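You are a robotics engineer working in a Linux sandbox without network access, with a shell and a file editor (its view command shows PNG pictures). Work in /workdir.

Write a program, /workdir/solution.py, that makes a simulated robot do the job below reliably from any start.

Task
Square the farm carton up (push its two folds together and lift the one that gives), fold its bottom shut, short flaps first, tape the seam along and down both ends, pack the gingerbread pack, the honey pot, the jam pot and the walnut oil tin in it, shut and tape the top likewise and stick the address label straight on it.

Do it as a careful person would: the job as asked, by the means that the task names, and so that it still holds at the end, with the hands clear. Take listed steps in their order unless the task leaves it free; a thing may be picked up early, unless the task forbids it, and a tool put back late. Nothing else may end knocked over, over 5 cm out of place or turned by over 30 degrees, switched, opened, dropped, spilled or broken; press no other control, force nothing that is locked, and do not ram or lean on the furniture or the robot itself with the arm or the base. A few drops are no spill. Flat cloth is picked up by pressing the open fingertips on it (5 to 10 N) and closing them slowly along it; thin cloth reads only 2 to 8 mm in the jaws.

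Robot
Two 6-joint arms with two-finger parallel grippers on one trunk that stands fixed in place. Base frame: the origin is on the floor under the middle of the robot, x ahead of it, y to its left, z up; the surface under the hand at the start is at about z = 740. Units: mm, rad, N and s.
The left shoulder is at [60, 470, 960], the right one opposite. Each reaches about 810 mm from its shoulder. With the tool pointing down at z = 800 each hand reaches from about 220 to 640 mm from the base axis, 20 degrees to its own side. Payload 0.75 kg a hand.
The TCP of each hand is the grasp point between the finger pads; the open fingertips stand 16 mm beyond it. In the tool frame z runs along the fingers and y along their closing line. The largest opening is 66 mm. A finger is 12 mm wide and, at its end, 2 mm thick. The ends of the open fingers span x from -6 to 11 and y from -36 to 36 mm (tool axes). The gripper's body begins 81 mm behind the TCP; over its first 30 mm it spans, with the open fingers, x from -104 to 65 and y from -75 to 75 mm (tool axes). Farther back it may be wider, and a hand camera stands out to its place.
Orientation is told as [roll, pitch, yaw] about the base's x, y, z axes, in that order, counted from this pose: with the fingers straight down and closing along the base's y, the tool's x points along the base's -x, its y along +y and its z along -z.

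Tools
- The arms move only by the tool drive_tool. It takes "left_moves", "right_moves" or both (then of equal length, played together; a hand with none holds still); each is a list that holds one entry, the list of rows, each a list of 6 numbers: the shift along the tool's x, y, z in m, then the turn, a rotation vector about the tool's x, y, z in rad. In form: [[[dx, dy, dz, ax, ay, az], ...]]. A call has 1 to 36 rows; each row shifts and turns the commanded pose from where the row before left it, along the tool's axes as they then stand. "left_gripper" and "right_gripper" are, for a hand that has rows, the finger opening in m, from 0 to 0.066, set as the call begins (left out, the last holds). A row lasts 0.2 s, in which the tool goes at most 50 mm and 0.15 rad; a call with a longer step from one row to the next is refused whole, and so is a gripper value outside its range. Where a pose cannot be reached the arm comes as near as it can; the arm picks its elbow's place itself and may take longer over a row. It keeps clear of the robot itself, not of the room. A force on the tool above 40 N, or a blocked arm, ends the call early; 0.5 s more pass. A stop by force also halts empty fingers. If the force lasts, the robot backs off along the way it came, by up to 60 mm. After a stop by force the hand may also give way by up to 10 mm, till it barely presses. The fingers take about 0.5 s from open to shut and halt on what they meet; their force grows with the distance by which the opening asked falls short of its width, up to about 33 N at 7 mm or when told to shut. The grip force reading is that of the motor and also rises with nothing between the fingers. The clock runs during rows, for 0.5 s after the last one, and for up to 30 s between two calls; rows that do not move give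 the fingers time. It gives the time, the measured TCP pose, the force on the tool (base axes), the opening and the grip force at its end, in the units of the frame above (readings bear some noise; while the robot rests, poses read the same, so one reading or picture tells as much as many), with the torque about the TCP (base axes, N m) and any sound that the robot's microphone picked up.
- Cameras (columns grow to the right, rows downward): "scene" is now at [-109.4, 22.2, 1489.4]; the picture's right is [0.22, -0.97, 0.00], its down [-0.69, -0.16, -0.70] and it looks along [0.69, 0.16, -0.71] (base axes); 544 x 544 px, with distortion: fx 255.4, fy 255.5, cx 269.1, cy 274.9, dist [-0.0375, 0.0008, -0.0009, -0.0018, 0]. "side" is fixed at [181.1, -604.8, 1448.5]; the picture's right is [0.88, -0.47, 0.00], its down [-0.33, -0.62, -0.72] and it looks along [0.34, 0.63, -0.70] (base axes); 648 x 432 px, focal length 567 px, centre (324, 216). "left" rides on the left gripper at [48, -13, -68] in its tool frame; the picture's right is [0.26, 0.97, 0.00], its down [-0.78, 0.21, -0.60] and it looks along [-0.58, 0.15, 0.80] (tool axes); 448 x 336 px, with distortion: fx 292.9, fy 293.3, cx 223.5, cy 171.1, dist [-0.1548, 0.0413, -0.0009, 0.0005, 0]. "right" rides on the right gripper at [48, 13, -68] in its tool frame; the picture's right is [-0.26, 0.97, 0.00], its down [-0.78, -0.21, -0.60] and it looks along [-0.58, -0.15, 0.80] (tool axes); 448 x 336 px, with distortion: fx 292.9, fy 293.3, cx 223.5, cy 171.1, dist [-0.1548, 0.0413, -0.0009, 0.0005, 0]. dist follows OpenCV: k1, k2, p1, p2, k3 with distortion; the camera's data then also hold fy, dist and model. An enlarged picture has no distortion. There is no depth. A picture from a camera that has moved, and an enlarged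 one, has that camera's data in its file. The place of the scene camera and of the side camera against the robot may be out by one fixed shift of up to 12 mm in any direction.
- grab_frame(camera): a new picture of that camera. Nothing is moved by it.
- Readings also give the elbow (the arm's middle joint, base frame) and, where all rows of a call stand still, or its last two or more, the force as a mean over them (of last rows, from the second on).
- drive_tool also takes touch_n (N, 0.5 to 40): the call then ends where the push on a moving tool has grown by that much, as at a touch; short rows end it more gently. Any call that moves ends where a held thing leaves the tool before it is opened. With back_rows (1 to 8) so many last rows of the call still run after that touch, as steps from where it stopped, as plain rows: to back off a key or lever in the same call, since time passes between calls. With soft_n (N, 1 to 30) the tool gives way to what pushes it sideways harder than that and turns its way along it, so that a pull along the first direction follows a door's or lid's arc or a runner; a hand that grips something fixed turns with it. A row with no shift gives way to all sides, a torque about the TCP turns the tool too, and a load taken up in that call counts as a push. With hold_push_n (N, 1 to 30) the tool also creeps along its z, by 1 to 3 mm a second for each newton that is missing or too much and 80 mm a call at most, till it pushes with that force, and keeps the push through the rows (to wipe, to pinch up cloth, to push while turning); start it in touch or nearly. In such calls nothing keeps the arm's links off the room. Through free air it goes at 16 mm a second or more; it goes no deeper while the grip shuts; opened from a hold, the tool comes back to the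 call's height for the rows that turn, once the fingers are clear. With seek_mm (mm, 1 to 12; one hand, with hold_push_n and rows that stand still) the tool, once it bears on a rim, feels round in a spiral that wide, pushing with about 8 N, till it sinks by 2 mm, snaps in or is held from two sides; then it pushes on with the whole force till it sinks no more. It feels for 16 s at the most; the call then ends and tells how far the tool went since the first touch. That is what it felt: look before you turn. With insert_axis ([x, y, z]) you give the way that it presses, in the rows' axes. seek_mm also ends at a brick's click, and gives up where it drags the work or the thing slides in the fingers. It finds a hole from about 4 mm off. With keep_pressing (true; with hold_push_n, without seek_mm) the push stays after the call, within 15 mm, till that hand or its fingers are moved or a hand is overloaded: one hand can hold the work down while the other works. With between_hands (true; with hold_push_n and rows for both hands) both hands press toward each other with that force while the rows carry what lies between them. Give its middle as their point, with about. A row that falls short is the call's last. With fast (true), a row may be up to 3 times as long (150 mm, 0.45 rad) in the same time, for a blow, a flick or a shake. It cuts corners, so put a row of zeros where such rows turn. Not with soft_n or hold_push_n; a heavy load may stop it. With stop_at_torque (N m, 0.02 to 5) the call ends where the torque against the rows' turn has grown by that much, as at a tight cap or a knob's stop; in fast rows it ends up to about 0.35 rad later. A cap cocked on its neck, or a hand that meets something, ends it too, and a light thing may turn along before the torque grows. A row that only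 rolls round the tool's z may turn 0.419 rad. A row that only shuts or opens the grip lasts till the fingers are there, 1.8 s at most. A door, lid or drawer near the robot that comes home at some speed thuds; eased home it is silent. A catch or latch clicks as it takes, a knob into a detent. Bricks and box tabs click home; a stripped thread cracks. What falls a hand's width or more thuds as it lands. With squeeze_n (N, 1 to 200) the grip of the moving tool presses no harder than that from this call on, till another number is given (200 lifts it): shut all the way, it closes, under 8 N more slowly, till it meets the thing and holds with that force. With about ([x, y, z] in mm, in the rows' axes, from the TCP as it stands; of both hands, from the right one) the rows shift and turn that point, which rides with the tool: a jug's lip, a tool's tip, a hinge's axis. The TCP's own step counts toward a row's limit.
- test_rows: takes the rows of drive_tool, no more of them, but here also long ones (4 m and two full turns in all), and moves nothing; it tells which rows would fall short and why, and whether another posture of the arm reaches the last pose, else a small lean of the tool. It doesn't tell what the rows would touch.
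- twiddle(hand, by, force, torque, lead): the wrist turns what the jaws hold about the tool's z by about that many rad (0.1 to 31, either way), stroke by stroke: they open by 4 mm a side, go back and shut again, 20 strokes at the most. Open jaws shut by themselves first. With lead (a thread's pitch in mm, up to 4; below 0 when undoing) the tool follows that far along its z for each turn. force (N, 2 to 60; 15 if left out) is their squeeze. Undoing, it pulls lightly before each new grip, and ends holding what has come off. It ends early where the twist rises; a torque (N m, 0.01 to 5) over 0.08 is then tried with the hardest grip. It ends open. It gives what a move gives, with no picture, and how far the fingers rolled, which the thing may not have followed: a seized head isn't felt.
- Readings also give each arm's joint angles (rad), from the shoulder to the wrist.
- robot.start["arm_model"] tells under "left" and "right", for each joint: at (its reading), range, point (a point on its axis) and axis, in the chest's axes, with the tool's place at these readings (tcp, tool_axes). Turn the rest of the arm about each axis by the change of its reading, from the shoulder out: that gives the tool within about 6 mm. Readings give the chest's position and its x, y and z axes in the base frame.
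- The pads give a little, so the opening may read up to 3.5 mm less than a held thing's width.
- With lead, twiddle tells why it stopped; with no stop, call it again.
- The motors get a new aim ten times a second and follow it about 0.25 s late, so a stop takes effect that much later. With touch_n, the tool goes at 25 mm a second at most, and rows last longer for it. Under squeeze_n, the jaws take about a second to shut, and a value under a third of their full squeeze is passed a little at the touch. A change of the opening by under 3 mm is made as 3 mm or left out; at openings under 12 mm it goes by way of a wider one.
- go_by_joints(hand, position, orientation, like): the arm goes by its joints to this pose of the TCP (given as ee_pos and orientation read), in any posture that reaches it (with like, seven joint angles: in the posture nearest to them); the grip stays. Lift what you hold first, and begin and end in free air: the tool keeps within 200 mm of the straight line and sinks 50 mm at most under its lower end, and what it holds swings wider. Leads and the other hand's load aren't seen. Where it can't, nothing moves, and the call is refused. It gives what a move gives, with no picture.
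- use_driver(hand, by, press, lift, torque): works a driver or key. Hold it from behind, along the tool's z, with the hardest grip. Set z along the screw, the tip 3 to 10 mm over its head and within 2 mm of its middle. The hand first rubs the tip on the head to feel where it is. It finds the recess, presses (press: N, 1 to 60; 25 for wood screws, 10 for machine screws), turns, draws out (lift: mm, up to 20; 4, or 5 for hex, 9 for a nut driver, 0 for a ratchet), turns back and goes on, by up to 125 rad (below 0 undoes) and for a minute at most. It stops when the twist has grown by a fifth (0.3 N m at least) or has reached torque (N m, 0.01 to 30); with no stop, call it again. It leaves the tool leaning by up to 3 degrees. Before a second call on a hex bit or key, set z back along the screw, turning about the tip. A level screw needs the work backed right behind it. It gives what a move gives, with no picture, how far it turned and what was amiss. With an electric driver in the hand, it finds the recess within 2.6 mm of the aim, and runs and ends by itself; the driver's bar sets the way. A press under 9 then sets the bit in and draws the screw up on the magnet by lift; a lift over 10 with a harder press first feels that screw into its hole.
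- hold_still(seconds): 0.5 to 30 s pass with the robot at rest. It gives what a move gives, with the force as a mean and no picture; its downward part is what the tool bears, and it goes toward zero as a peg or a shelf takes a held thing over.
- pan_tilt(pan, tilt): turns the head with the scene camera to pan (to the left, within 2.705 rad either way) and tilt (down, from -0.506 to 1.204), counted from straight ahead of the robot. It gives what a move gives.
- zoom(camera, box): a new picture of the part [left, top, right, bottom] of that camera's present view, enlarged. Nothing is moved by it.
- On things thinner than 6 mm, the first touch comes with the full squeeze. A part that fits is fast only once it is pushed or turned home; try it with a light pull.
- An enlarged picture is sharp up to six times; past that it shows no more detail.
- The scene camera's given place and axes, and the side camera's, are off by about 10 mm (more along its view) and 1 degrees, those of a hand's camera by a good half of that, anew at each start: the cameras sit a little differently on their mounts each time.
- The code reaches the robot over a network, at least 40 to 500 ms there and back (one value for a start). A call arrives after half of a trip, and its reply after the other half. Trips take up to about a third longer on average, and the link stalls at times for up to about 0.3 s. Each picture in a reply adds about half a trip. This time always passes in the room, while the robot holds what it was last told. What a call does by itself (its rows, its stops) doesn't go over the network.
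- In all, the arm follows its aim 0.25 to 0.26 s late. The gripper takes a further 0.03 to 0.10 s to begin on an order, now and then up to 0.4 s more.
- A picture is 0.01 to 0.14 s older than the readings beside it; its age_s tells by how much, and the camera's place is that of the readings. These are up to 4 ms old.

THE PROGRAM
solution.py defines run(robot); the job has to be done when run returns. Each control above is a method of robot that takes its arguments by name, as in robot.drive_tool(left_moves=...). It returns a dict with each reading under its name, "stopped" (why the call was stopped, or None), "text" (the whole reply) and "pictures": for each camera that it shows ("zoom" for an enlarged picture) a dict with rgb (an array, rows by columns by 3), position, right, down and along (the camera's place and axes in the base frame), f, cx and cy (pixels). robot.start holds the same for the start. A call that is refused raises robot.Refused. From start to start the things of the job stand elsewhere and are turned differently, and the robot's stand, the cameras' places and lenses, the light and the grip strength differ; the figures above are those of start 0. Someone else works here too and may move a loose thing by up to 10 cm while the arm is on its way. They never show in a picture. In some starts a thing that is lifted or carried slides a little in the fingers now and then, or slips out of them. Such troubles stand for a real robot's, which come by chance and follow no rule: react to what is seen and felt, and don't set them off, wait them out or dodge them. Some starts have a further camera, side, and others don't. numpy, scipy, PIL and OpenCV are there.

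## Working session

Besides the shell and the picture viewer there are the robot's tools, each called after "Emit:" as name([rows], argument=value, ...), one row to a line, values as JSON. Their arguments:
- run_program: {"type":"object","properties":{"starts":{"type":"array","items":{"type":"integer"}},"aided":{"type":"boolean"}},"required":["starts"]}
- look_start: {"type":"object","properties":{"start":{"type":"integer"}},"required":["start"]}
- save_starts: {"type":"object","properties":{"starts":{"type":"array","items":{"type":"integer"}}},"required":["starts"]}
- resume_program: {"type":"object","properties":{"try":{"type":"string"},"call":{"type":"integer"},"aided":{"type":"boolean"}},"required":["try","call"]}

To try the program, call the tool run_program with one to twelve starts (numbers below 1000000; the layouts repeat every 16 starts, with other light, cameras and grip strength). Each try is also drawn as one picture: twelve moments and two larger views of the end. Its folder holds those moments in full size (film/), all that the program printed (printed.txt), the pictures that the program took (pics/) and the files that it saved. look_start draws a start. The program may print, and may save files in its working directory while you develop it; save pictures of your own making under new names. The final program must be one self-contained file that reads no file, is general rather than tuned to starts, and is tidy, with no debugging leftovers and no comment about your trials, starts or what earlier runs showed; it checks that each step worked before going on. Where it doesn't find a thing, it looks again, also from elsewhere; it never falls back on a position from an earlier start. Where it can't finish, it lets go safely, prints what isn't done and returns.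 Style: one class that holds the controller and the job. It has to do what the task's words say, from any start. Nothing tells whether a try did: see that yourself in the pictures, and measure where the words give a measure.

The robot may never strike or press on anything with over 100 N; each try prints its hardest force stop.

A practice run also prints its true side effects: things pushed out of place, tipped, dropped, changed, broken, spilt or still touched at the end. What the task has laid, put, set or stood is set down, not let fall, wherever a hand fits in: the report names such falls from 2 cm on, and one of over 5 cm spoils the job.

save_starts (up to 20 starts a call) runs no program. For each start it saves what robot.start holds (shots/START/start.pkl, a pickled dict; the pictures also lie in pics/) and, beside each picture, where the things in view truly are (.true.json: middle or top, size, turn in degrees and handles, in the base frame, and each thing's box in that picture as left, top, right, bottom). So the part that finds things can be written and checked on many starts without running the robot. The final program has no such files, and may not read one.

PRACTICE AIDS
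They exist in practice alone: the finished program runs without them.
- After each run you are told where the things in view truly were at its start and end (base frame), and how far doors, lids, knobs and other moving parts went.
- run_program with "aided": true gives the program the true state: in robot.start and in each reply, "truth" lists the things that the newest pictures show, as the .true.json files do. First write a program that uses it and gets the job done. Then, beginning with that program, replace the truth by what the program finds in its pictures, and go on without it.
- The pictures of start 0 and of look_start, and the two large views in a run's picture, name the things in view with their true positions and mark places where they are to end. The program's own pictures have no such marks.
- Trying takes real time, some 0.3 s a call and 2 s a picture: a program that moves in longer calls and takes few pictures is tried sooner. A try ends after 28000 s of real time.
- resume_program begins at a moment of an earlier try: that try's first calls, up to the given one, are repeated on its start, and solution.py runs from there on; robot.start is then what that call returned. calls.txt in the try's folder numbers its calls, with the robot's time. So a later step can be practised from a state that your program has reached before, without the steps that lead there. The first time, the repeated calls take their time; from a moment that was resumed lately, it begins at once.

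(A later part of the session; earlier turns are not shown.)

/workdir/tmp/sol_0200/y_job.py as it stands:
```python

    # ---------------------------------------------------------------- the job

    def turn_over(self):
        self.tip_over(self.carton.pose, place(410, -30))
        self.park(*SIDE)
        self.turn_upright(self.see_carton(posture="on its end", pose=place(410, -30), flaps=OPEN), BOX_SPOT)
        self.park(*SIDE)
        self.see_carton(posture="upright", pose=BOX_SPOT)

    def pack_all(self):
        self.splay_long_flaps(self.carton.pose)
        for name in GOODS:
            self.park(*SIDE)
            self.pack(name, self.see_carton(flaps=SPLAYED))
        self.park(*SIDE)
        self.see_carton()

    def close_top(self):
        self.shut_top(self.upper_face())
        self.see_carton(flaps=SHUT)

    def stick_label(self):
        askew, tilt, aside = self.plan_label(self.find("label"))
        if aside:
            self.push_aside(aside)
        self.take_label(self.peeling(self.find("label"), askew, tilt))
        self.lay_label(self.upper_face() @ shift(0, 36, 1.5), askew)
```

```bash
cd /workdir; wc -l sol/*.py dev/harness.py; cat dev/b; cat dev/harness.py; cat sol/y_job.py
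```

```text
   201 sol/a_head.py
   106 sol/b_see.py
   120 sol/c_find.py
    72 sol/c_fold.py
    51 sol/d_room.py
   193 sol/m_control.py
    80 sol/n_calibrate.py
    83 sol/n_watch.py
   233 sol/o_clear.py
   260 sol/p_square.py
   156 sol/r_tape.py
   122 sol/s_pack.py
    56 sol/t_label.py
    41 sol/y_job.py
   156 dev/harness.py
  1930 total
#!/bin/bash
# build solution.py = sol parts + harness + experiment from stdin (or -r: the last one), then dry-run
if [ "$2" != "-r" ]; then cat > /workdir/tmp/exp.py; fi
cat /workdir/sol/[a-y]_*.py /workdir/dev/harness.py /workdir/tmp/exp.py > /workdir/solution.py; python3 /workdir/dev/dry2.py $1


# ===== dev harness =====
import pickle, sys, traceback
np.set_printoptions(precision=2,suppress=True,linewidth=200)
def I(v): return '('+','.join(str(int(round(x))) for x in np.ravel(v))+')'
def P(p): return I([*p[:2,3],yaw_of(p)])
class Dev(CartonPacker):
    use_truth=True; verbose=1
    def __init__(s,robot,src=None,mark=None):
        s.dry=robot.__class__.__name__=='Fake'
        if src:
            s.put_back={}; s.gun_home=None
            s.marks=pickle.load(open(f'/workdir/runs/{src}/marks.pkl','rb')); n,state=s.marks[mark]
            s.marks={k:v for k,v in s.marks.items() if v[0]<=n}; dry=s.dry
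            s.__dict__.update(pickle.loads(state)); s.robot=robot; s.dry=dry; s.gun_home=s.things['tape gun'] if s.gun_home is None else s.gun_home; s.carton=s.carton and Carton(*s.carton); pickle.dump(s.marks,open('marks.pkl','wb'))
        else:
            s.n=0; s.seen={}; s.truth={}; s.marks={}; s.off=np.zeros(2)
            super().__init__(robot); s.note(robot.start)
        s.snaps=0; s.w={'left':66,'right':66}
        if s.dry and not src: s.backdrop=0; s.things=pickle.load(open('/workdir/dev/lay.pkl','rb'))[robot.number%16]; s.things['flat carton']=place(400,-100); s.gun_home=s.things['tape gun']
    def note(s,r):
        t=r.get('truth')
        if t:
            t=t['things'] if isinstance(t,dict) and 'things' in t else t
            if isinstance(t,dict): t=[x for v in t.values() for x in (v['things'] if isinstance(v,dict) else v)]
            s.seen={x['name']:x for x in t}; s.truth.update(s.seen)
    def call(s,control,**k):
        n=len(s.heard); r=super().call(control,**k); s.n+=1; s.note(r)
        who='/'.join(f.name for f in traceback.extract_stack()[:-1] if f.name not in('move','both','grip','roll','swing','call','<lambda>','<module>') and 'solution' in f.filename)[-40:]
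        if r.get('stopped'): print(f'  #{s.n} {who} STOPPED',r['stopped'][8:90])
        for key in r:
            if control=='drive_tool' and not key.startswith(('left','right','stops so','chest','head','time','stopped','text','pictures','truth','dry','heard')): print(f'  #{s.n}',key[:40],str(r[key])[:110])
        if len(s.heard)>n: s.sounds=getattr(s,'sounds',[])+[f'{s.n}:'+','.join(h[7:] for h in s.heard[n:]).replace('rip','r').replace(', ','')]
        return r
    def move(s,left=None,right=None,**k):
        show=k.pop('show',False); ok=super().move(left,right,**k)
        for h,x in (('left',left),('right',right)):
            if x is not None and (show or s.verbose>1): s.show(h)
            if x is not None and not s.dry:
                who=[f.name for f in traceback.extract_stack()[:-1] if f.name not in('move','both','grip','roll','flip_wrist','set_down')][-1]
                with open('forces.pkl','ab') as f: pickle.dump((s.n,who,h,s.measured_joints(h),s.joints[h],s.heading[h],s.load[h],s.reading[h+'_wrist_force'],s.reading[h+'_moment'],s.pose(h),s.aim[h]),f)
        return ok
    def show(s,h):
        p,a=s.pose(h),s.aim[h]
        print(f"#{s.n} {h[0]} p{I(p[:3,3])} e{I(p[:3,3]-a[:3,3])} r{I(np.degrees(rotation_vector(p@inv(a))))} F{I(s.reading[h+'_wrist_force'])} w{s.width(h)}")
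    def mark(s,name):
        st={k:v for k,v in s.__dict__.items() if k not in('robot','marks') and not callable(v)}; st['reading']={k:v for k,v in s.reading.items() if k!='pictures'}
        st['carton']=st.get('carton') and tuple(st['carton']); st['sounds']=[]; s.marks[name]=(s.n,pickle.dumps(st)); pickle.dump(s.marks,open('marks.pkl','wb'))
        print(f"== {name} {s.n}",*(s.sounds if hasattr(s,'sounds') else ()),end='\n' if name in ('label','taped') else ' '); s.sounds=[]
    # dry-run stand-ins
    def measured_joints(s,h): return s.joints[h] if s.dry and h in s.joints else super().measured_joints(h)
    def width(s,h): return s.w[h] if s.dry else super().width(h)
    def pick(s,name,choose):
        def chosen(pose):
            h=choose(pose); s.w[GOODS[name][0]]=GOODS[name][1][int(abs(h[1,1])>0.7)]; return h
        return super().pick(name,chosen)
    def pry_open(s,front,height):
        if s.dry:
            with suppress(AttributeError): super().pry_open(front,height)
            return True
        n=s.n; ok=super().pry_open(front,height); print('  pry',n,s.n,P(front),height,ok,I(s.force('right'))); return ok
    def look(s,c,r):
        if s.dry: return {'pose':shift(-109,0,1490)@turn('z',-90)@turn('x',-141),'f':340.,'cx':272.,'cy':272.,'rgb':np.ones((544,544,3),np.float32)}
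        return super().look(c,r)
    def look_closely(s,name,pose): return (s.things[name],1) if s.dry else super().look_closely(name,pose)
    def take_gun(s,*a):
        s.w['right']=22; super().take_gun(*a)
    def pose(s,h): return s.aim[h] if s.dry and h in s.aim else super().pose(h)
    def begin(s):
        if s.dry: return s.park(*SIDE)
        s.aim_head(); s.calibrate(); s.survey(); s.pic()
        k=[k for k in GOODS if k in s.truth]
        if k: s.off=np.median([s.things[n][:2,3]-s.truth[n]['centre'][:2] for n in k],0)
        s.mark('cal')
    def pic(s,cam='scene'): return s.call('grab_frame',camera=cam)['pictures'][cam]
    def state(s):
        return ' '.join(f"{''.join(w[0] for w in k.split()[2:4])}={t['now']:.0f}" for k,t in sorted(s.seen.items()) if 'now' in t)
    def peek(s,tag=''):
        s.pic(); t=s.seen.get('farm carton'); print('   ',tag,s.state(),t and (I(t['centre']),t['yaw'],t['tilt']))
    def zoomat(s,P,mag=4,cam='scene'):
        pic=s.pic(cam); H,W=pic['rgb'].shape[:2]; d=np.array(P)-pic['position']; z=d@pic['along']
        w,h=W/mag/2,H/mag/2; u=np.clip(pic['cx']+pic['f']*(d@pic['right'])/z,w,W-w); v=np.clip(pic['cy']+pic['f']*(d@pic['down'])/z,h,H-h)
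        return s.call('zoom',camera=cam,box=[int(u-w),int(v-h),int(u+w),int(v+h)])['pictures']['zoom']
    def centre(s,k): return np.array(s.seen[k]['centre'],float)+(*s.off,0)
    def evidence(s,p,*colours):
        e=super().evidence(p,*colours); s.last=(dict(p,rgb=p['rgb'].astype(np.float16),tint=None),e.astype(np.float16)); return e
    def snap(s,tag,extra):
        if not getattr(s,'last',None): return
        p,e=s.last; s.last=None; del p['tint']
        pickle.dump((tag,p,s.seen,s.off,extra,{h:(s.pose(h),s.width(h)) for h in SIDE},s.things,e),open(f'snap_{s.n:03d}_{tag}.pkl','wb'))
    def lies_still(s,name):
        if s.dry: return True
        p,m=s.look_closely(name,s.things[name]); d=distance(p,s.things[name]); ok=super().lies_still(name)
        if not ok or m<0.72 or d>(4 if name in GOODS else 7): print('  still',s.n,name,'%.2f %.0f'%(m,d),ok)
        return ok
    def back_off(s):
        print('  back_off',s.n); super().back_off()
    def see_carton(s,*o,**k):
        want=s.carton._replace(**k)
        if s.dry: s.carton=want; return want.pose
        try: return super().see_carton(*o,**k)
        finally:
            c=s.carton; s.snap('carton',(tuple(want),tuple(c))); t=s.seen.get('farm carton')
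            e=t and I(min((apply(c.pose,(0,y,0))[:2]-s.centre('farm carton')[:2] for y in ((0,) if c.posture=='on its side' else (-82,82))),key=np.linalg.norm))
            if s.verbose or c.match<0.975 or e and max(map(abs,eval(e)))>8 or c.posture!=want.posture or not np.allclose(c.flaps,want.flaps,atol=14): print('  ',s.n,c.posture[-6:],P(c.pose),round(c.corner),I(c.flaps),'%.3f'%c.match,e or '',s.state() if s.verbose>1 else '')
    def tape_lies(s):
        if s.dry: return True
        ok=super().tape_lies(); ok or print("    tape NOT all there",s.n); return ok
    def start_tape(s,*a):
        t=super().start_tape(*a); t or s.dry or print("    wall NOT taken",end=""); return t or s.dry
    def see_gun(s):
        if s.dry: return
        g=s.gun_grip
        try: super().see_gun()
        finally:
            s.snap('gun',(g,s.gun_grip)); G=s.pose('right')@inv(s.gun_grip); t=s.seen.get('red tape gun')
            print(' gun',I(s.gun_grip[:3,3]),I(np.degrees(rotation_vector(s.gun_grip@inv(GUN_GRIP)))),end=' ')
    def trace(s,fn,*a,after=None,**k):
        mv=s.move; v=s.verbose; s.verbose=2
        def move(*a,**k):
            r=mv(*a,**k); (after or (lambda k:s.peek()))(k); return r
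        s.move=move
        try: return fn(*a,**k)
        finally: del s.move; s.verbose=v
    def goods(s,box=None):
        s.pic(); box=np.eye(4) if box is None else box
        print('    ',*[f"{k[:3]}{I(apply(inv(box),s.centre(k)))}y{t['yaw']:.0f}t{t['tilt']}" for k,t in s.seen.items() if k in GOODS])
    def far(s,top):
        p=top@shift(135,-50,25)@turn('z',180)@turn('y',-25)@turn('x',-25)@DOWN; q=(0.5,0.8,1,0.7,1.4,-2.4)
        s.swing('right',shift(-40,-60,110)@p,q); s.move(right=p); s.pic('right'); s.move(right=shift(-40,-60,110)@p); s.park('right')
    def steps(s,first=None,last=None):
        S=dict(cal=s.begin,squared=s.square_up,folded=s.fold_bottom,taped=lambda:s.seal(s.shut_long_flaps),over=s.turn_over,packed=s.pack_all,taped2=lambda:s.seal(s.shut_top),label=s.stick_label)
        K=list(S)
        for k in K[K.index(first)+1 if first else 0:K.index(last)+1 if last else None]:
            try: S[k]()
            except Exception as e:
                if s.dry: raise
                print('FAILED',type(e).__name__,k,*getattr(s,'sounds',()),str(e)[:100],[f.name for f in traceback.extract_tb(e.__traceback__)][1:]); [s.show(h) for h in SIDE]; s.peek(); s.look((350,-20,850),260)
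                if 'side' in s.robot.start.get('pictures',{}): s.pic('side')
                return
            if k!='cal': s.mark(k)
        s.peek(); s.look((350,-20,850),230)
    def sync(s):
        if s.dry: return s
        s.reading.update(s.robot.start); s.take_measured()
        for h in SIDE: s.sent[h]=s.command_for(h,s.joints[h],s.heading[h])
        return s
def safely(f):
    def run(robot):
        try: f(robot)
        except Exception as e:
            if robot.__class__.__name__=='Fake': raise
            print('EXC',repr(e)[:150],[(t.name,t.lineno) for t in traceback.extract_tb(e.__traceback__)][1:6])
    return run
def number(robot): return robot.number if robot.__class__.__name__=='Fake' else int(__import__('os').getcwd().split('start')[-1])

    # ---------------------------------------------------------------- the job

    def look_round(self):
        self.aim_head()
        self.calibrate()
        self.survey()

    def turn_over(self):
        self.change_carton(self.tip_over, posture="on its end", pose=TURN_SPOT, flaps=OPEN)
        self.change_carton(self.turn_upright, posture="upright", pose=BOX_SPOT, flaps=OPEN)

    def pack_all(self):
        self.change_carton(self.splay_long_flaps, flaps=SPLAYED)
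        for name in GOODS:
            self.pack(name)

    def stick_label(self):
        askew, tilt, aside = self.plan_label(self.find("label"))
        self.slide_carton(shift(y=-aside) @ self.carton.pose)
        self.take_label(self.peeling(self.find("label"), askew, tilt))
        self.lay_label(self.upper_face() @ shift(0, 36, 1.5), askew)

    def do_job(self):
        steps = [("finding the things", self.look_round),
                 ("squaring the carton up", self.square_up),
                 ("folding the bottom", self.fold_bottom),
                 ("taping the bottom", lambda: self.seal(self.shut_long_flaps)),
                 ("turning the carton over", self.turn_over),
                 ("packing", self.pack_all),
                 ("shutting and taping the top", lambda: self.seal(self.shut_top)),
                 ("sticking the label on", self.stick_label)]
        for done, (_, step) in enumerate(steps):
            try:
                step()
            except Failed as failure:
                with suppress(Failed):
                    self.back_off()
                print(f"Stopped, because {failure}. Not done: {', '.join(name for name, _ in steps[done:])}.")
                return
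        print("The carton is packed, taped and labelled.")
```

```bash
cd /workdir; cat sol/a_head.py sol/m_control.py
```

```text
"""Squares up the farm carton, shuts and tapes it, packs it and sticks the label on.

Poses are 4 x 4 matrices in the base frame; lengths are in mm, angles in degrees, joints in rad.
"""
import itertools
from collections import namedtuple
from contextlib import suppress

import cv2
import numpy as np
from scipy.optimize import least_squares, minimize
from scipy.spatial.transform import Rotation

SIDE = {"left": 1, "right": -1}
OTHER = {"left": "right", "right": "left"}
TABLE, HOVER, CARRY, LANDING = 740.0, 150.0, 985.0, 275.0

# The arm.
UPPER_ARM, FOREARM, HAND, ELBOW_BEND = 305.9, 300.0, 199.8, 0.196
JOINT_LOW = np.array([-3.054, -1.815, 0.035, -3.054, -1.833, -3.054])
JOINT_HIGH = np.array([3.054, 1.222, 3.107, 3.054, 2.199, 3.054])
JOINT_FRICTION = np.array([5.0, 10.5, 9.0, 6.0, 6.5, 5.0]) / 1000       # rad
FRICTION_BY_TORQUE = np.array([0, 1.2, 0, 0, 0, 0]) / 1000              # rad per N m
SAG_BY_OWN_WEIGHT = np.array([0, 3.2, 1.7, 0, 0, 0]) / 1000             # rad per N m
SAG_BY_LOAD = np.array([0, 5.0, 1.5, 23.0, 9.0, 60.0]) / 1000           # rad per N m

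# How far the readings may be off: for each arm its six joints (degrees), its foot's place (mm) and tilt,
# then the scene camera's place and aim. The waist is off together with the forearm's roll.
ERROR_SPREAD = np.diag([0.25, 0.4, 0.4, 4, 1.2, 2.5, 3.5, 3.5, 1, 0.35, 0.35] * 2 + [10, 10, 15, 0.8, 0.8, 0.8])
ERROR_SPREAD[[0, 11], [3, 14]] = -1.28
ARM_ERRORS, CAMERA_ERRORS = {"left": slice(0, 11), "right": slice(11, 22)}, slice(22, 28)

# Poses (x, y, z, lean, pitch, yaw) in which a hand shows its fingertips to the scene camera.
SHOWING = ((250, 150, 870, 30, 20, 0), (430, -60, 870, 60, 0, -50), (250, 150, 870, 60, -20, -50),
           (250, 150, 1100, 60, -20, -50), (250, -60, 870, 60, -20, -50), (250, 40, 1100, 30, 0, -50),
           (250, 260, 870, 0, 20, -50), (430, 260, 1100, 60, 20, -50), (250, -60, 1100, 30, 45, 0),
           (340, 260, 870, -30, 45, -50))
USUAL_POSTURE = (0.8, 0, 2, 0, 1, 0.8)

# The carton: half length and half width between the creases, wall height, flap length, height of its floor.
LONG, WIDE, WALL, FLAP, FLOOR = 110.0, 80.0, 111.0, 80.0, 8.0

# The lying tape gun: its grasp and its nose from the roller, and its weight (kg) with its place in the tool frame.
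GUN_GRASP, GUN_NOSE, GUN_LOAD, GUN_TILT = (-180, 33, -8), (12, 0, -29), (0.45, (-40, 10, 30)), 10


class Failed(Exception):
    """A step of the job could not be done."""


class Stopped(Failed):
    """A move ended early, by force or because a held thing slipped."""


def shift(x=0.0, y=0.0, z=0.0):
    pose = np.eye(4)
    pose[:3, 3] = x, y, z
    return pose


def turn(axis, degrees):
    i, j = {"x": (1, 2), "y": (2, 0), "z": (0, 1)}[axis]
    pose = np.eye(4)
    pose[i, i] = pose[j, j] = np.cos(np.radians(degrees))
    pose[j, i] = np.sin(np.radians(degrees))
    pose[i, j] = -pose[j, i]
    return pose


def place(x, y, z=TABLE, yaw=0.0):
    return shift(x, y, z) @ turn("z", yaw)


def at_height(pose, z):
    return shift(z=z - pose[2, 3]) @ pose


def yaw_of(pose):
    return np.degrees(np.arctan2(pose[1, 0], pose[0, 0]))


def wrap(degrees, period=360.0):
    return (degrees + period / 2) % period - period / 2


def sin(degrees):
    return np.sin(np.radians(degrees))


def cos(degrees):
    return np.cos(np.radians(degrees))


def apply(pose, points):
    return np.asarray(points, float) @ pose[:3, :3].T + pose[:3, 3]


def rotation_vector(pose):
    return Rotation.from_matrix(pose[:3, :3]).as_rotvec()


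def blend(a, b, share):
    """The pose that lies by this share of the way from a to b."""
    pose = shift(*(a[:3, 3] + share * (b[:3, 3] - a[:3, 3])))
    pose[:3, :3] = a[:3, :3] @ Rotation.from_rotvec(share * rotation_vector(inv(a) @ b)).as_matrix()
    return pose


inv = np.linalg.inv
DOWN = np.diag([-1.0, 1.0, -1.0, 1.0])      # fingers down, closing along y, TCP at the origin
TIP = DOWN @ shift(z=-16)                   # the same with the fingertips at the origin
GUN_ROLLER = shift(141, -50, 29)            # from the middle of the lying gun
GUN_GRIP = shift(-184, 33, -8) @ turn("y", -38) @ DOWN      # the hand on the lifted gun
LABEL_END = shift(-39, 0, 75)               # where the label is pinched, from the table under its middle

# Where the carton stands to have its bottom folded, to have it taped, to be turned over, and to be packed.
FOLD_SPOT, TAPE_SPOT = place(326, 0, TABLE, -90), place(345, -60, TABLE, -12)
TURN_SPOT, BOX_SPOT = place(410, -30), place(348, 6, TABLE, -10)

# The things to pack, in their order: the hand, the size, the squeeze (N), the hand's pitch and the place on the
# carton's floor. The hand is too wide to reach the far end upright, so the pack is set there on its near edge.
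GOODS = {
    "gingerbread pack": ("left", (120, 48, 42), 5, 0, shift(40, -3) @ turn("y", -20) @ shift(24) @ turn("z", 90)),
    "honey pot": ("right", (52, 52, 58), 200, 8, shift(2, 30) @ turn("z", -90)),
    "jam pot": ("right", (52, 52, 58), 200, -4, shift(2, -30) @ turn("z", -90)),
    "walnut oil tin": ("left", (48, 30, 69), 200, 25, shift(-64)),
}


def arm_frames(hand, joints):
    """The frames after each of the six joints, and the tool pose."""
    a = np.degrees(joints) * [-SIDE[hand], 1, 1, -SIDE[hand], 1, -SIDE[hand]]
    links = (shift(60, 470 * SIDE[hand], 960), shift(),
             shift(UPPER_ARM * np.sin(ELBOW_BEND), 0, UPPER_ARM * np.cos(ELBOW_BEND)),
             shift(z=FOREARM), shift(), shift())
    frames = [np.eye(4)]
    for link, axis, angle in zip(links, "zyyzyz", a):
        frames.append(frames[-1] @ link @ turn(axis, angle))
    return np.array(frames[1:]), frames[-1] @ shift(z=HAND)


def solve_arm(hand, pose, near, margin=0.04):
    """The joint angles for a tool pose that lie nearest to `near`, or None."""
    mirror = -SIDE[hand]
    wrist = pose[:3, 3] - HAND * pose[:3, 2] - (60, 470 * SIDE[hand], 960)
    cosine = (wrist @ wrist - UPPER_ARM ** 2 - FOREARM ** 2) / (2 * UPPER_ARM * FOREARM)
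    if abs(cosine) > 0.985:
        return None
    bend = np.arccos(cosine)
    lean = (np.arctan2(np.hypot(*wrist[:2]), wrist[2])
            - np.arctan2(FOREARM * np.sin(bend), UPPER_ARM + FOREARM * np.cos(bend)))
    swing = np.arctan2(wrist[1], wrist[0])
    rest = (turn("z", np.degrees(swing)) @ turn("y", np.degrees(lean + bend))).T @ pose
    found = [np.array([mirror * swing, lean - ELBOW_BEND, bend + ELBOW_BEND,
                       mirror * np.arctan2(s * rest[1, 2], s * rest[0, 2]),
                       s * np.arccos(np.clip(rest[2, 2], -1, 1)),
                       mirror * np.arctan2(s * rest[2, 1], -s * rest[2, 0])]) for s in (1, -1)]
    found = [q for q in found if np.all(q > JOINT_LOW + margin) and np.all(q < JOINT_HIGH - margin)]
    return min(found, key=lambda q: np.abs(q - near).sum(), default=None)


def arm_errors(errors, hand):
    """The offsets of the joints, and how the whole arm is displaced."""
    errors, shoulder = errors[ARM_ERRORS[hand]], shift(60, 470 * SIDE[hand], 960)
    tilt = shoulder @ turn("x", errors[9]) @ turn("y", errors[10]) @ shift(*-shoulder[:3, 3])
    return np.radians(errors[:6]), shift(*errors[6:9]) @ tilt


def true_tool(errors, hand, joints):
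    """The tool pose at these joint readings."""
    offsets, foot = arm_errors(errors, hand)
    return foot @ arm_frames(hand, joints + offsets)[1]


def true_view(errors, picture):
    """A picture of the scene camera with the pose that it was truly taken from."""
    moved, turned = np.split(errors[CAMERA_ERRORS], 2)
    pose = shift(*(picture["position"] + moved))
    axes = np.column_stack([picture["right"], picture["down"], picture["along"]])
    pose[:3, :3] = cv2.Rodrigues(np.radians(turned))[0] @ axes
    return dict(picture, pose=pose)


def weight_torques(hand, joints, load):
    """The joint torques from the arm's own weight and from a load (kg, place in the tool frame)."""
    frames, tool = arm_frames(hand, joints)
    points = frames[:, :3, 3]
    axes = np.array([frame[:3, i] * (-SIDE[hand] if i == 2 else 1)
                     for frame, i in zip(frames, (2, 1, 1, 2, 1, 2))])

    def torques(mass, centre, carriers):
        torque = np.sum(axes * np.cross(centre - points, (0, 0, -9.81e-3 * mass)), axis=1)
        return torque * (np.arange(6) < carriers)

    own = (torques(0.79, 0.3 * points[1] + 0.7 * points[2], 2)
           + torques(0.73, 0.38 * points[2] + 0.62 * points[3], 3)
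           + torques(0.85, apply(tool, (-10, 0, -105)), 6))
    return own, torques(load[0], apply(tool, load[1]), 6)


NO_LOAD = (0.0, (0, 0, 0))


class CartonPacker:
    """The controller of both arms and the job."""

    def __init__(self, robot):
        self.robot = robot
        self.reading = dict(robot.start)
        self.heard = []
        self.errors = np.zeros(len(ERROR_SPREAD))
        self.grey = np.ones(3, np.float32)
        self.things = {"platform": place(0, 0)}
        self.load = {hand: NO_LOAD for hand in SIDE}
        self.put_back = {}
        self.carton = self.gun_home = self.gun_grip = self.scene = self.backdrop = None
        self.aim, self.sent, self.joints, self.heading = {}, {}, {}, {}
        self.take_measured()

    # ---------------------------------------------------------------- moving

    def call(self, control, **arguments):
        try:
            reply = getattr(self.robot, control)(**arguments)
        except self.robot.Refused as refusal:
            self.take_measured()
            raise Stopped(f"{control} was refused: {refusal}") from refusal
        self.reading.update(reply)
        self.heard += [line for line in reply["text"].splitlines() if line.startswith("heard")]
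        return reply

    def pose(self, hand):
        return true_tool(self.errors, hand, self.measured_joints(hand))

    def measured_joints(self, hand):
        return np.delete(self.reading[hand + "_joint angles"], 2)

    def width(self, hand):
        return self.reading[hand + "_width"]

    def force(self, hand):
        return np.linalg.norm(self.reading[hand + "_wrist_force"])

    def solve(self, hand, pose, near=None, margin=0.04):
        """The joint readings at which the tool truly has this pose, or None."""
        offsets, foot = arm_errors(self.errors, hand)
        joints = solve_arm(hand, inv(foot) @ pose, offsets + (self.joints[hand] if near is None else near), margin)
        return None if joints is None else joints - offsets

    def command_for(self, hand, joints, heading):
        """The pose to command so that the soft joints, moving in `heading`, come to `joints`."""
        own, carried = weight_torques(hand, joints, self.load[hand])
        friction = JOINT_FRICTION + FRICTION_BY_TORQUE * np.abs(own + carried)
        sag = SAG_BY_OWN_WEIGHT * own + SAG_BY_LOAD * carried
        return arm_frames(hand, np.clip(joints + heading * friction - sag, JOINT_LOW, JOINT_HIGH))[1]

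    def swing(self, hand, pose, near=None):
        """Goes by the joints through free air, which also makes the commanded pose known."""
        joints = self.solve(hand, pose, near)
        if joints is None:
            raise Failed(f"the {hand} hand can't reach a pose")
        heading = np.clip((joints - self.joints[hand]) / 0.05, -1, 1)
        sent = self.command_for(hand, joints, heading)
        reply = self.call("go_by_joints", hand=hand, position=sent[:3, 3].tolist(),
                          orientation=Rotation.from_matrix((sent @ DOWN)[:3, :3]).as_euler("xyz").tolist(),
                          like=np.insert(joints, 2, 0).tolist())
        self.aim[hand], self.sent[hand], self.joints[hand], self.heading[hand] = pose, sent, joints, heading
        if reply["stopped"]:
            self.take_measured()
            raise Stopped(f"the {hand} hand met something on its way")

    def flip_wrist(self, hand, point, pose, near):
        """Goes through the straight wrist to its other posture, keeping `point` (tool frame) on its way."""
        first, last = self.joints[hand], self.solve(hand, pose, near)
        if last is None:
            raise Failed(f"the {hand} hand can't reach a pose")
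        start, end = apply(self.aim[hand], point), apply(pose, point)
        path = []
        for share in np.linspace(0, 1, 21)[1:]:
            joints, goal = first + share * (last - first), start + share * (end - start)
            joints[:3] = least_squares(
                lambda arm: apply(true_tool(self.errors, hand, np.r_[arm, joints[3:]]), point) - goal, joints[:3]).x
            path.append(true_tool(self.errors, hand, joints))
        return self.move(**{hand: path}, step=45)

    def take_measured(self):
        for hand in SIDE:
            self.joints[hand], self.heading[hand] = self.measured_joints(hand), np.zeros(6)
            self.aim[hand], self.sent[hand] = self.pose(hand), arm_frames(hand, self.joints[hand])[1]

    def sample(self, paths, step):
        """Cuts the hands' paths, which are played together, into the poses of single rows."""
        count = max(len(path) for path in paths.values())
        poses = {hand: [self.aim[hand]] for hand in paths}
        for i in range(count):
            legs = {hand: (poses[hand][-1], path[min(i, len(path) - 1)]) for hand, path in paths.items()}
            rows = max(max(np.linalg.norm(b[:3, 3] - a[:3, 3]) / step,
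                           np.linalg.norm(rotation_vector(inv(a) @ b)) / np.clip(step / 120, 0, max(0.1, step / 350)))
                       for a, b in legs.values())
            rows = max(1, int(np.ceil(rows - 0.01)))
            for hand, (a, b) in legs.items():
                poses[hand] += [blend(a, b, (k + 1) / rows) for k in range(rows)]
        return {hand: samples[1:] for hand, samples in poses.items()}

    def plan_rows(self, hand, poses):
        """For each pose the state that the hand is in once it is there."""
        joints, heading, states = self.joints[hand], self.heading[hand], []
        for pose in poses:
            after = self.solve(hand, pose, joints)
            if after is None or np.abs(after - joints).max() > 1.2:
                raise Failed(f"the {hand} hand can't reach {pose[:3, 3].round()}")
            heading = np.clip(heading + (after - joints) / 0.004, -1, 1)
            joints = after
            states.append((pose, self.command_for(hand, joints, heading), joints, heading))
        return states

    def move(self, left=None, right=None, step=30.0, grip=None, wait=0, may_stop=False, **options):
        """Moves through a pose or a list of poses, `step` mm a row. False if it was stopped."""
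        paths = {hand: path if isinstance(path, list) else [path]
                 for hand, path in (("left", left), ("right", right)) if path is not None}
        states = {hand: self.plan_rows(hand, poses + poses[-1:] * wait)
                  for hand, poses in self.sample(paths, step).items()}
        rows = {hand: [] for hand in paths}
        for now in zip(*states.values()):
            legs = [(self.sent[hand], state[1]) for hand, state in zip(paths, now)]
            parts = 1 + int(max(max(np.linalg.norm(b[:3, 3] - a[:3, 3]) / 49,
                                    np.linalg.norm(rotation_vector(inv(a) @ b)) / 0.147) for a, b in legs))
            for hand, state, (a, b) in zip(paths, now, legs):
                for k in range(parts):
                    change = inv(blend(a, b, k / parts)) @ blend(a, b, (k + 1) / parts)
                    rows[hand].append([*(change[:3, 3] / 1000).tolist(), *rotation_vector(change).tolist()])
                self.aim[hand], self.sent[hand], self.joints[hand], self.heading[hand] = state
        options.update({hand + "_gripper": opening / 1000 for hand, opening in (grip or {}).items()})
        for first in range(0, len(next(iter(rows.values()))), 36):
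            reply = self.call("drive_tool", **options,
                              **{hand + "_moves": [rows[hand][first:first + 36]] for hand in paths})
            if reply["stopped"] or any("out of reach" in key for key in reply):
                self.take_measured()
                if may_stop:
                    return False
                raise Stopped(reply["stopped"] or "a pose was out of reach")
        return True

    def both(self, poses_of, **options):
        """Moves both hands; `poses_of` gives a hand's path from its side, +1 or -1."""
        return self.move(poses_of(1), poses_of(-1), **options)

    def grip(self, left=None, right=None, wait=3, **options):
        openings = {hand: opening for hand, opening in (("left", left), ("right", right)) if opening is not None}
        return self.move(**{hand: self.aim[hand] for hand in openings}, grip=openings, wait=wait, **options)

    def holds_something(self, hand):
        self.grip(**{hand: 0})
        return self.width(hand) > 10

    def touch_down(self, push, **poses):
        """Lowers the hands in small steps, from a little over these poses, till each bears on something with `push` N."""
        def borne(hand):
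            return self.reading[hand + "_wrist_force"][2]

        self.move(**{hand: shift(z=9) @ pose for hand, pose in poses.items()}, step=5, wait=2)
        free = {hand: min(borne(hand), 10) for hand in poses}
        for _ in range(12):
            lower = {hand: shift(z=-1.5) @ self.aim[hand] for hand in poses if borne(hand) - free[hand] < push}
            if lower:
                self.move(**lower, wait=1)

    def park(self, *hands):
        for hand in hands:
            self.swing(hand, place(330, SIDE[hand] * 470, 1130) @ DOWN, USUAL_POSTURE)

    def rise(self, hand, height):
        """Goes straight up, as far as the arm can, to this height."""
        for z in np.arange(height, self.aim[hand][2, 3], -25):
            with suppress(Failed):
                return self.move(**{hand: at_height(self.aim[hand], z)}, step=16)

    def back_off(self):
        """Puts back what the hands hold, lets go of the carton, and takes the hands up and away."""
        self.take_measured()
        for hand in list(self.put_back) * 3:
            if hand in self.put_back:
                with suppress(Failed):
                    self.put_back[hand]()
        self.put_back.clear()
        for hand in SIDE:
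            self.load[hand] = NO_LOAD
            with suppress(Failed):
                self.grip(**{hand: min(66, self.width(hand) + 12)}, squeeze_n=200)
        for hand in SIDE:
            self.rise(hand, self.aim[hand][2, 3] + 60)
        for hand in SIDE:
            self.rise(hand, 1070)
        self.park(*sorted(SIDE, key=lambda hand: -self.aim[hand][2, 3]))
```

```bash
cd /workdir; cat sol/n_watch.py sol/r_tape.py sol/t_label.py
```

```text
    def evidence(self, picture, *colours):
        """Evidence for these colours; none from the arms, the things on the table or the backdrop."""
        rows, columns = np.indices(picture["rgb"].shape[:2])
        pixels = project(self.backdrop, on_level(picture, np.dstack([columns, rows]), TABLE))
        hidden = sample(self.backdrop["alike"], pixels) > 0
        for hand in SIDE:
            offsets, foot = arm_errors(self.errors, hand)
            frames, tool = arm_frames(hand, self.measured_joints(hand) + offsets)
            arm = paint(picture, np.concatenate([apply(foot @ tool, HAND_COVER), apply(foot @ frames[3], FOREARM_COVER)]))
            hidden |= (arm > 0) & coloured(picture, "grey")
        for name, pose in self.obstacles("poster", "platform", "label").items():
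            thing = paint(picture, apply(pose, shape(*(block(*part) for part in BULK[name]))))
            hidden |= (cv2.dilate(thing, np.ones((7, 7))) > 0) & coloured(picture, *colours)
        own = cv2.medianBlur(np.uint8(coloured(picture, *colours)), 3) > 0
        return evidence_for(picture, own) * ~hidden

    def see_carton(self, *others, **changes):
        """The carton's place, fitted from how it was and the changes that are expected.

        One of the other guesses is taken only if it fits clearly better.
        """
        expected = self.carton._replace(**changes)
        for radius, reach in ((250, 0), (400, 80)):
            picture = self.look(carton_parts(expected).mean((0, 1)), radius)
            evidence = self.evidence(picture, "card", "shaded card", "tape")
            fits = [(fit_carton(picture, evidence, guess._replace(pose=shift(x, y) @ guess.pose)), guess is expected)
                    for guess in (expected, *others) for x in {-reach, 0, reach} for y in {-reach, 0, reach}]
            best = max(fits, key=lambda fit: fit[0].match + 0.008 * fit[1])[0]
            if best.match > 0.96:
                self.carton = best
                return best.pose
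        raise Failed(f"the carton isn't seen {expected.posture}")

    def change_carton(self, action, **outcome):
        """Does something to the carton, and again as long as it is seen unchanged."""
        for _ in range(3):
            wanted = self.carton._replace(**outcome)
            try:
                action()
            except Stopped:
                self.back_off()
                self.see_carton(wanted)
            else:
                self.park(*SIDE)
                self.see_carton(self.carton, **outcome)
            if self.carton.posture == wanted.posture and np.allclose(self.carton.flaps, wanted.flaps, atol=17):
                return
        raise Failed("the carton stays as it was")

    def slide_carton(self, spot):
        """Unless the carton is at `spot`, takes it between the fingertips of both hands and slides it there."""
        def tips(pose, side, gap=0.0):
            return pose @ shift(0, side * (WIDE + 4 + gap), height) @ turn("x", -side * 42) @ TIP

        height = self.upper_face()[2, 3] - TABLE - 30
        for _ in range(2):
            box = self.carton.pose
            if distance(box, spot) < 25 and abs(wrap(yaw_of(box) - yaw_of(spot))) < 8:
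                return
            way = [box, box] + [blend(box, spot, share / 4) for share in range(5)]
            try:
                for hand, side in SIDE.items():
                    self.swing(hand, shift(z=130) @ tips(box, side, 50), USUAL_POSTURE)
                self.both(lambda s: tips(box, s, 25), grip={"left": 0, "right": 0}, step=22)
                self.both(lambda s: tips(box, s), step=6)
                self.both(lambda s: [tips(pose, s) for pose in way], step=9, wait=1, between_hands=True, hold_push_n=8)
                self.both(lambda s: tips(spot, s, 30), step=8)
                self.both(lambda s: shift(z=110) @ tips(spot, s, 50))
                self.park(*SIDE)
            except Stopped:
                self.back_off()
            self.see_carton(self.carton, pose=spot)

    def see_gun(self):
        """Finds how the gun lies in the hand."""
        picture = self.look(apply(self.pose("right") @ inv(self.gun_grip), (-140, 20, 0)), 200)
        self.gun_grip, match = fit_gun(picture, self.evidence(picture, "red", "tape"), self.pose("right"), self.gun_grip)
        if match < 0.3:
            raise Stopped("the tape gun isn't seen in the hand")

    def upper_face(self):
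        return self.carton.pose @ shift(z=192 if self.carton.posture == "bottom up" else 113)

    # ---------------------------------------------------------------- the tape gun

    def gun_handle(self, lay, raised=0.0):
        """The hand at the front end of the handle; the gun is raised from its `lay` by this angle about its nose."""
        nose = lay @ GUN_ROLLER @ shift(*GUN_NOSE) @ turn("y", raised)
        return place(*apply(nose, np.subtract(GUN_GRASP, GUN_NOSE)), yaw_of(lay)) @ turn("y", -GUN_TILT) @ DOWN

    def lift_gun(self, lay, squeeze):
        """Held not too firmly, the gun tips in the fingers as it rises, till its handle rests against the hand."""
        self.move(right=self.gun_handle(lay), step=12)
        self.grip(right=0, wait=6, squeeze_n=squeeze)
        del self.things["tape gun"]
        self.load["right"], self.gun_grip, self.put_back["right"] = GUN_LOAD, GUN_GRIP, self.lay_gun_down
        self.move(right=[self.gun_handle(lay, raised) for raised in range(0, 29, 4)], step=14, wait=2)
        self.grip(right=0, squeeze_n=200)
        self.move(right=shift(z=90) @ self.aim["right"], step=20)
        self.see_gun()

    def take_gun(self):
        """Takes the gun; again if it has been moved, has slid in the fingers or hasn't tipped all the way."""
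        squeeze = 24
        for _ in range(6):
            last_seen = self.things["tape gun"]
            lay = self.find("tape gun")
            if distance(lay, last_seen) > 20:
                self.gun_home = lay
            self.swing("right", shift(z=HOVER) @ self.gun_handle(lay), USUAL_POSTURE)
            self.move(right=shift(z=60) @ self.gun_handle(lay), grip={"right": 50})
            if not self.lies_still("tape gun"):
                self.rise("right", TABLE + 200)
                self.park("right")
                continue
            with suppress(Stopped):
                self.lift_gun(lay, squeeze)
                if np.degrees(rotation_vector(self.gun_grip @ inv(GUN_GRIP)))[1] > 10:
                    squeeze -= 4
                elif distance(self.gun_grip, GUN_GRIP) < 14:
                    self.put_back["right"] = self.put_gun_back
                    return
            self.lay_gun_down()
        raise Failed("the tape gun can't be picked up")

    def gun_pose(self, top, x, z, steep, twist=0.0, y=0.0):
        """The tool pose with the roller at (x, z) over the seam and the gun raised by `steep`.

        The gun gives in the fingers, so it is pressed on a wall by a twist of the hand about the grip.
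        """
        grip = shift(*self.gun_grip[:3, 3])
        return (top @ shift(x, y, z) @ turn("y", steep) @ turn("x", 90)
                @ grip @ turn("z", twist) @ inv(grip) @ self.gun_grip)

    def roll(self, top, *path, **options):
        return self.move(right=[self.gun_pose(top, *at) for at in path], **options)

    def start_tape(self, top):
        """Presses the roller on the far wall, harder till the tape is heard to take, and rolls up over the edge."""
        self.roll(top, (135, -36, 88), step=12)
        self.heard.clear()
        for twist in range(-7, -23, -3):
            self.roll(top, (120, -36, 90, twist), step=6, wait=1)
            taken = any("rip" in sound for sound in self.heard)
            if taken:
                break
        self.roll(top, (120, -2, 90, twist - 1), (86, 22, 84), (72, 22, 82), (66, 1, 80), (88, 1, 80), step=6)
        return taken

    def lay_tape(self, top):
        """Rolls along the seam and down the near wall. The aim lies inside the carton."""
        self.roll(top, (-15, 1, 80), step=8)
        self.move(left=self.seam_pose(top, 30), step=12)
        self.move(left=[self.flap_pose(top, 1, -75, 90, 20, 35), self.flap_pose(top, 1, -40, 90, 28, 25),
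                        self.flap_pose(top, 1, -40, 90, 28, -12)], grip={"left": 0}, step=14)
        self.roll(top, (-12, 38, 78), (-5, 42, 68), step=12)
        self.flip_wrist("right", inv(self.gun_grip)[:3, 3], self.gun_pose(top, 0, 42, 38), (1.5, -0.2, 2, 1.9, -0.5, 0.4))
        self.roll(top, (10, 25, 38), (10, -12, 38), step=6)
        self.roll(top, (-105, -12, 38), step=8)
        self.roll(top, (-122, -8, 36), (-140, -8, 32), (-140, -20, 32), (-104, -20, 32, 3), (-102, -48, 38, 3),
                  step=6, wait=1)
        self.roll(top, (-132, -36, 38), (-150, -12, 38), (-160, 60, 38), (-100, 110, 45), step=14)

    def lay_gun_down(self):
        """Lays the gun in its place, nose first, unless it has already left the fingers."""
        def handle(raised=0.0, z=0.0):
            return shift(z=z + np.clip(self.gun_grip[2, 3] + 10, 0, 12)) @ self.gun_handle(self.gun_home, raised)

        for _ in range(3):
            with suppress(Stopped):
                if "tape gun" not in self.things and self.holds_something("right"):
                    self.move(right=handle(31, 90))
                    self.move(right=handle(31, 20), step=18)
                    self.move(right=[handle(raised) for raised in range(31, 0, -5)] + [handle()], step=9, wait=1)
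                break
        self.load["right"], self.things["tape gun"] = NO_LOAD, self.gun_home
        self.put_back.pop("right", None)
        self.grip(right=50, squeeze_n=200)
        self.rise("right", max(self.aim["right"][2, 3] + 30, TABLE + 200))
        self.park("right")
        self.find("tape gun")

    def put_gun_back(self):
        self.rise("right", self.aim["right"][2, 3] + self.upper_face()[2, 3] + 70
                  - (self.aim["right"] @ inv(self.gun_grip))[2, 3])
        self.flip_wrist("right", (0, 0, 0), place(330, -330, 1120, 45) @ turn("y", -10) @ DOWN, (0.5, -0.5, 2, 0, 1, 0))
        self.lay_gun_down()

    def tidy_gun(self):
        for _ in range(2):
            lay = self.things["tape gun"]
            if distance(lay, self.gun_home) > 35 or abs(wrap(yaw_of(lay) - yaw_of(self.gun_home))) > 20:
                self.take_gun()
                self.lay_gun_down()

    def tape_lies(self):
        """Whether tape is seen all along the seam and down the near wall; it is more strongly coloured than card."""
        top = self.upper_face()
        picture = self.look(top[:3, 3], 170)

        def strength(x0, x1, z0, z1, y):
            return np.median(sample(tint(picture)[..., 1], project(picture, apply(top, lattice(x0, x1, y - 12, y + 12, z0, z1, 4)))))

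        stretches = [(x, x + 32, 0, 0) for x in range(-96, 96, 32)] + [(-LONG - 2, -LONG - 2, -30, -12)]
        return all(strength(*stretch, 0) > 0.12 + min(strength(*stretch, y) for y in (-52, 52)) for stretch in stretches)

    def tape(self, top):
        """Tapes the upper face, which the left hand keeps shut. False if the tape didn't take on the far wall."""
        self.take_gun()
        rise = 932 - top[2, 3]
        self.roll(top, (160, 40 + 0.6 * rise, 45, 0, -260), (150, 25 + 0.3 * rise, 70, 0, -140), (135, 25, 80, 0, -70),
                  step=25, wait=1)
        self.see_gun()
        self.roll(top, (135, 20, 80), step=16)
        taken = self.start_tape(top)
        self.lay_tape(top)
        self.put_gun_back()
        self.move(left=[shift(z=40) @ self.aim["left"], shift(y=200, z=100) @ self.aim["left"]])
        self.park("left")
        return taken

    def seal(self, shut):
        """Shuts the upper face by `shut` and tapes it; again, if the tape isn't all there or doesn't hold."""
        spot = TAPE_SPOT if self.carton.posture == "bottom up" else BOX_SPOT
        for _ in range(4):
            try:
                shut(self.upper_face())
                self.see_carton(flaps=SHUT)
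                taken = self.tape(self.upper_face())
            except Stopped:
                taken = False
                self.back_off()
            self.see_carton(*(self.carton._replace(flaps=flaps) for flaps in SPRUNG), flaps=SHUT)
            if taken and self.carton.flaps == SHUT and self.tape_lies():
                return self.tidy_gun()
            self.slide_carton(spot)
            shut = self.shut_long_flaps_again
        raise Failed("the tape doesn't hold")

    # ---------------------------------------------------------------- the label

    def label_tips(self, pinch, x, z, tilt=30.0):
        """The left hand, nearly level and closing up and down, with its fingertips at (x, z) from the pinch."""
        return pinch @ shift(x, 0, z) @ turn("y", tilt - 90) @ turn("z", 90) @ TIP

    def peeling(self, label, askew, tilt):
        """The hand's way to the label's end that stands out over the feeder, and away with it."""
        return [self.label_tips(label @ LABEL_END @ turn("z", askew), *at, tilt)
                for at in ((-35, 80), (-23, 0), (0, 0), (-1, 6), (-18, 32), (-45, 85))]

    def plan_label(self, label):
        """How far askew and how steeply to pinch the label, and how far the carton has to give way for that."""
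        def cost(plan):
            askew, tilt, aside = plan
            way = self.peeling(label, askew, tilt)
            points = swept(way, hand_points(24))
            room = gap(points, dict(self.obstacles(*LOOKS), carton=shift(y=-aside) @ self.carton.pose))
            return (1000 * (not self.can_follow("left", way)) + 30 * max(0, 20 - room)
                    + abs(askew + 15) + 2 * tilt + aside / 3 + 30 * (aside > 0))

        return min(itertools.product(range(-45, 6, 10), (30, 38, 46, 52), range(0, 141, 35)), key=cost)

    def take_label(self, way):
        self.swing("left", way[0], USUAL_POSTURE)
        self.move(left=way[1], grip={"left": 24}, step=20)
        self.move(left=way[2], step=8, wait=1)
        self.grip(left=0)
        self.move(left=way[3:5], step=6)
        self.move(left=way[5], step=12)

    def lay_label(self, spot, askew):
        """Touches the label's free end down first, lays it along and presses it on with the right hand."""
        def tips(*at):
            return self.label_tips(spot @ shift(LABEL_END[0, 3] + 6) @ turn("z", askew), *at)

        def dab(x, y, z):
            return spot @ shift(x, y, z) @ turn("x", 25) @ turn("z", -90) @ TIP

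        self.flip_wrist("left", (0, 0, 16), tips(16, 105), None)
        self.move(left=tips(16, 56), step=8)
        self.move(left=[tips(7, 40), tips(2, 24), tips(0, 9, 33)], step=5, wait=1)
        self.swing("right", dab(30, -6, 90), USUAL_POSTURE)
        self.move(right=dab(30, 0, 15), grip={"right": 0})
        self.move(right=dab(30, 0, -7), step=5, wait=1)
        self.grip(left=16)
        self.move(left=[tips(-16, 12, 34), tips(-40, 28, 34)], step=6)
        self.move(left=tips(-55, 75))
        self.swing("left", place(300, 330, 1050) @ DOWN, USUAL_POSTURE)
        self.move(right=dab(30, 0, 14), step=12)
        for x, y in ((0, 0), (-38, 0), (-38, 21), (0, 21), (38, 21), (38, -21), (0, -21), (-38, -21)):
            self.move(right=[dab(x, y, 14), dab(x, y, 5), dab(x, y, -6)], step=9, wait=1)
            self.move(right=dab(x, y, 14), step=12)
        self.move(right=dab(0, -80, 120))
        self.park(*SIDE)
```

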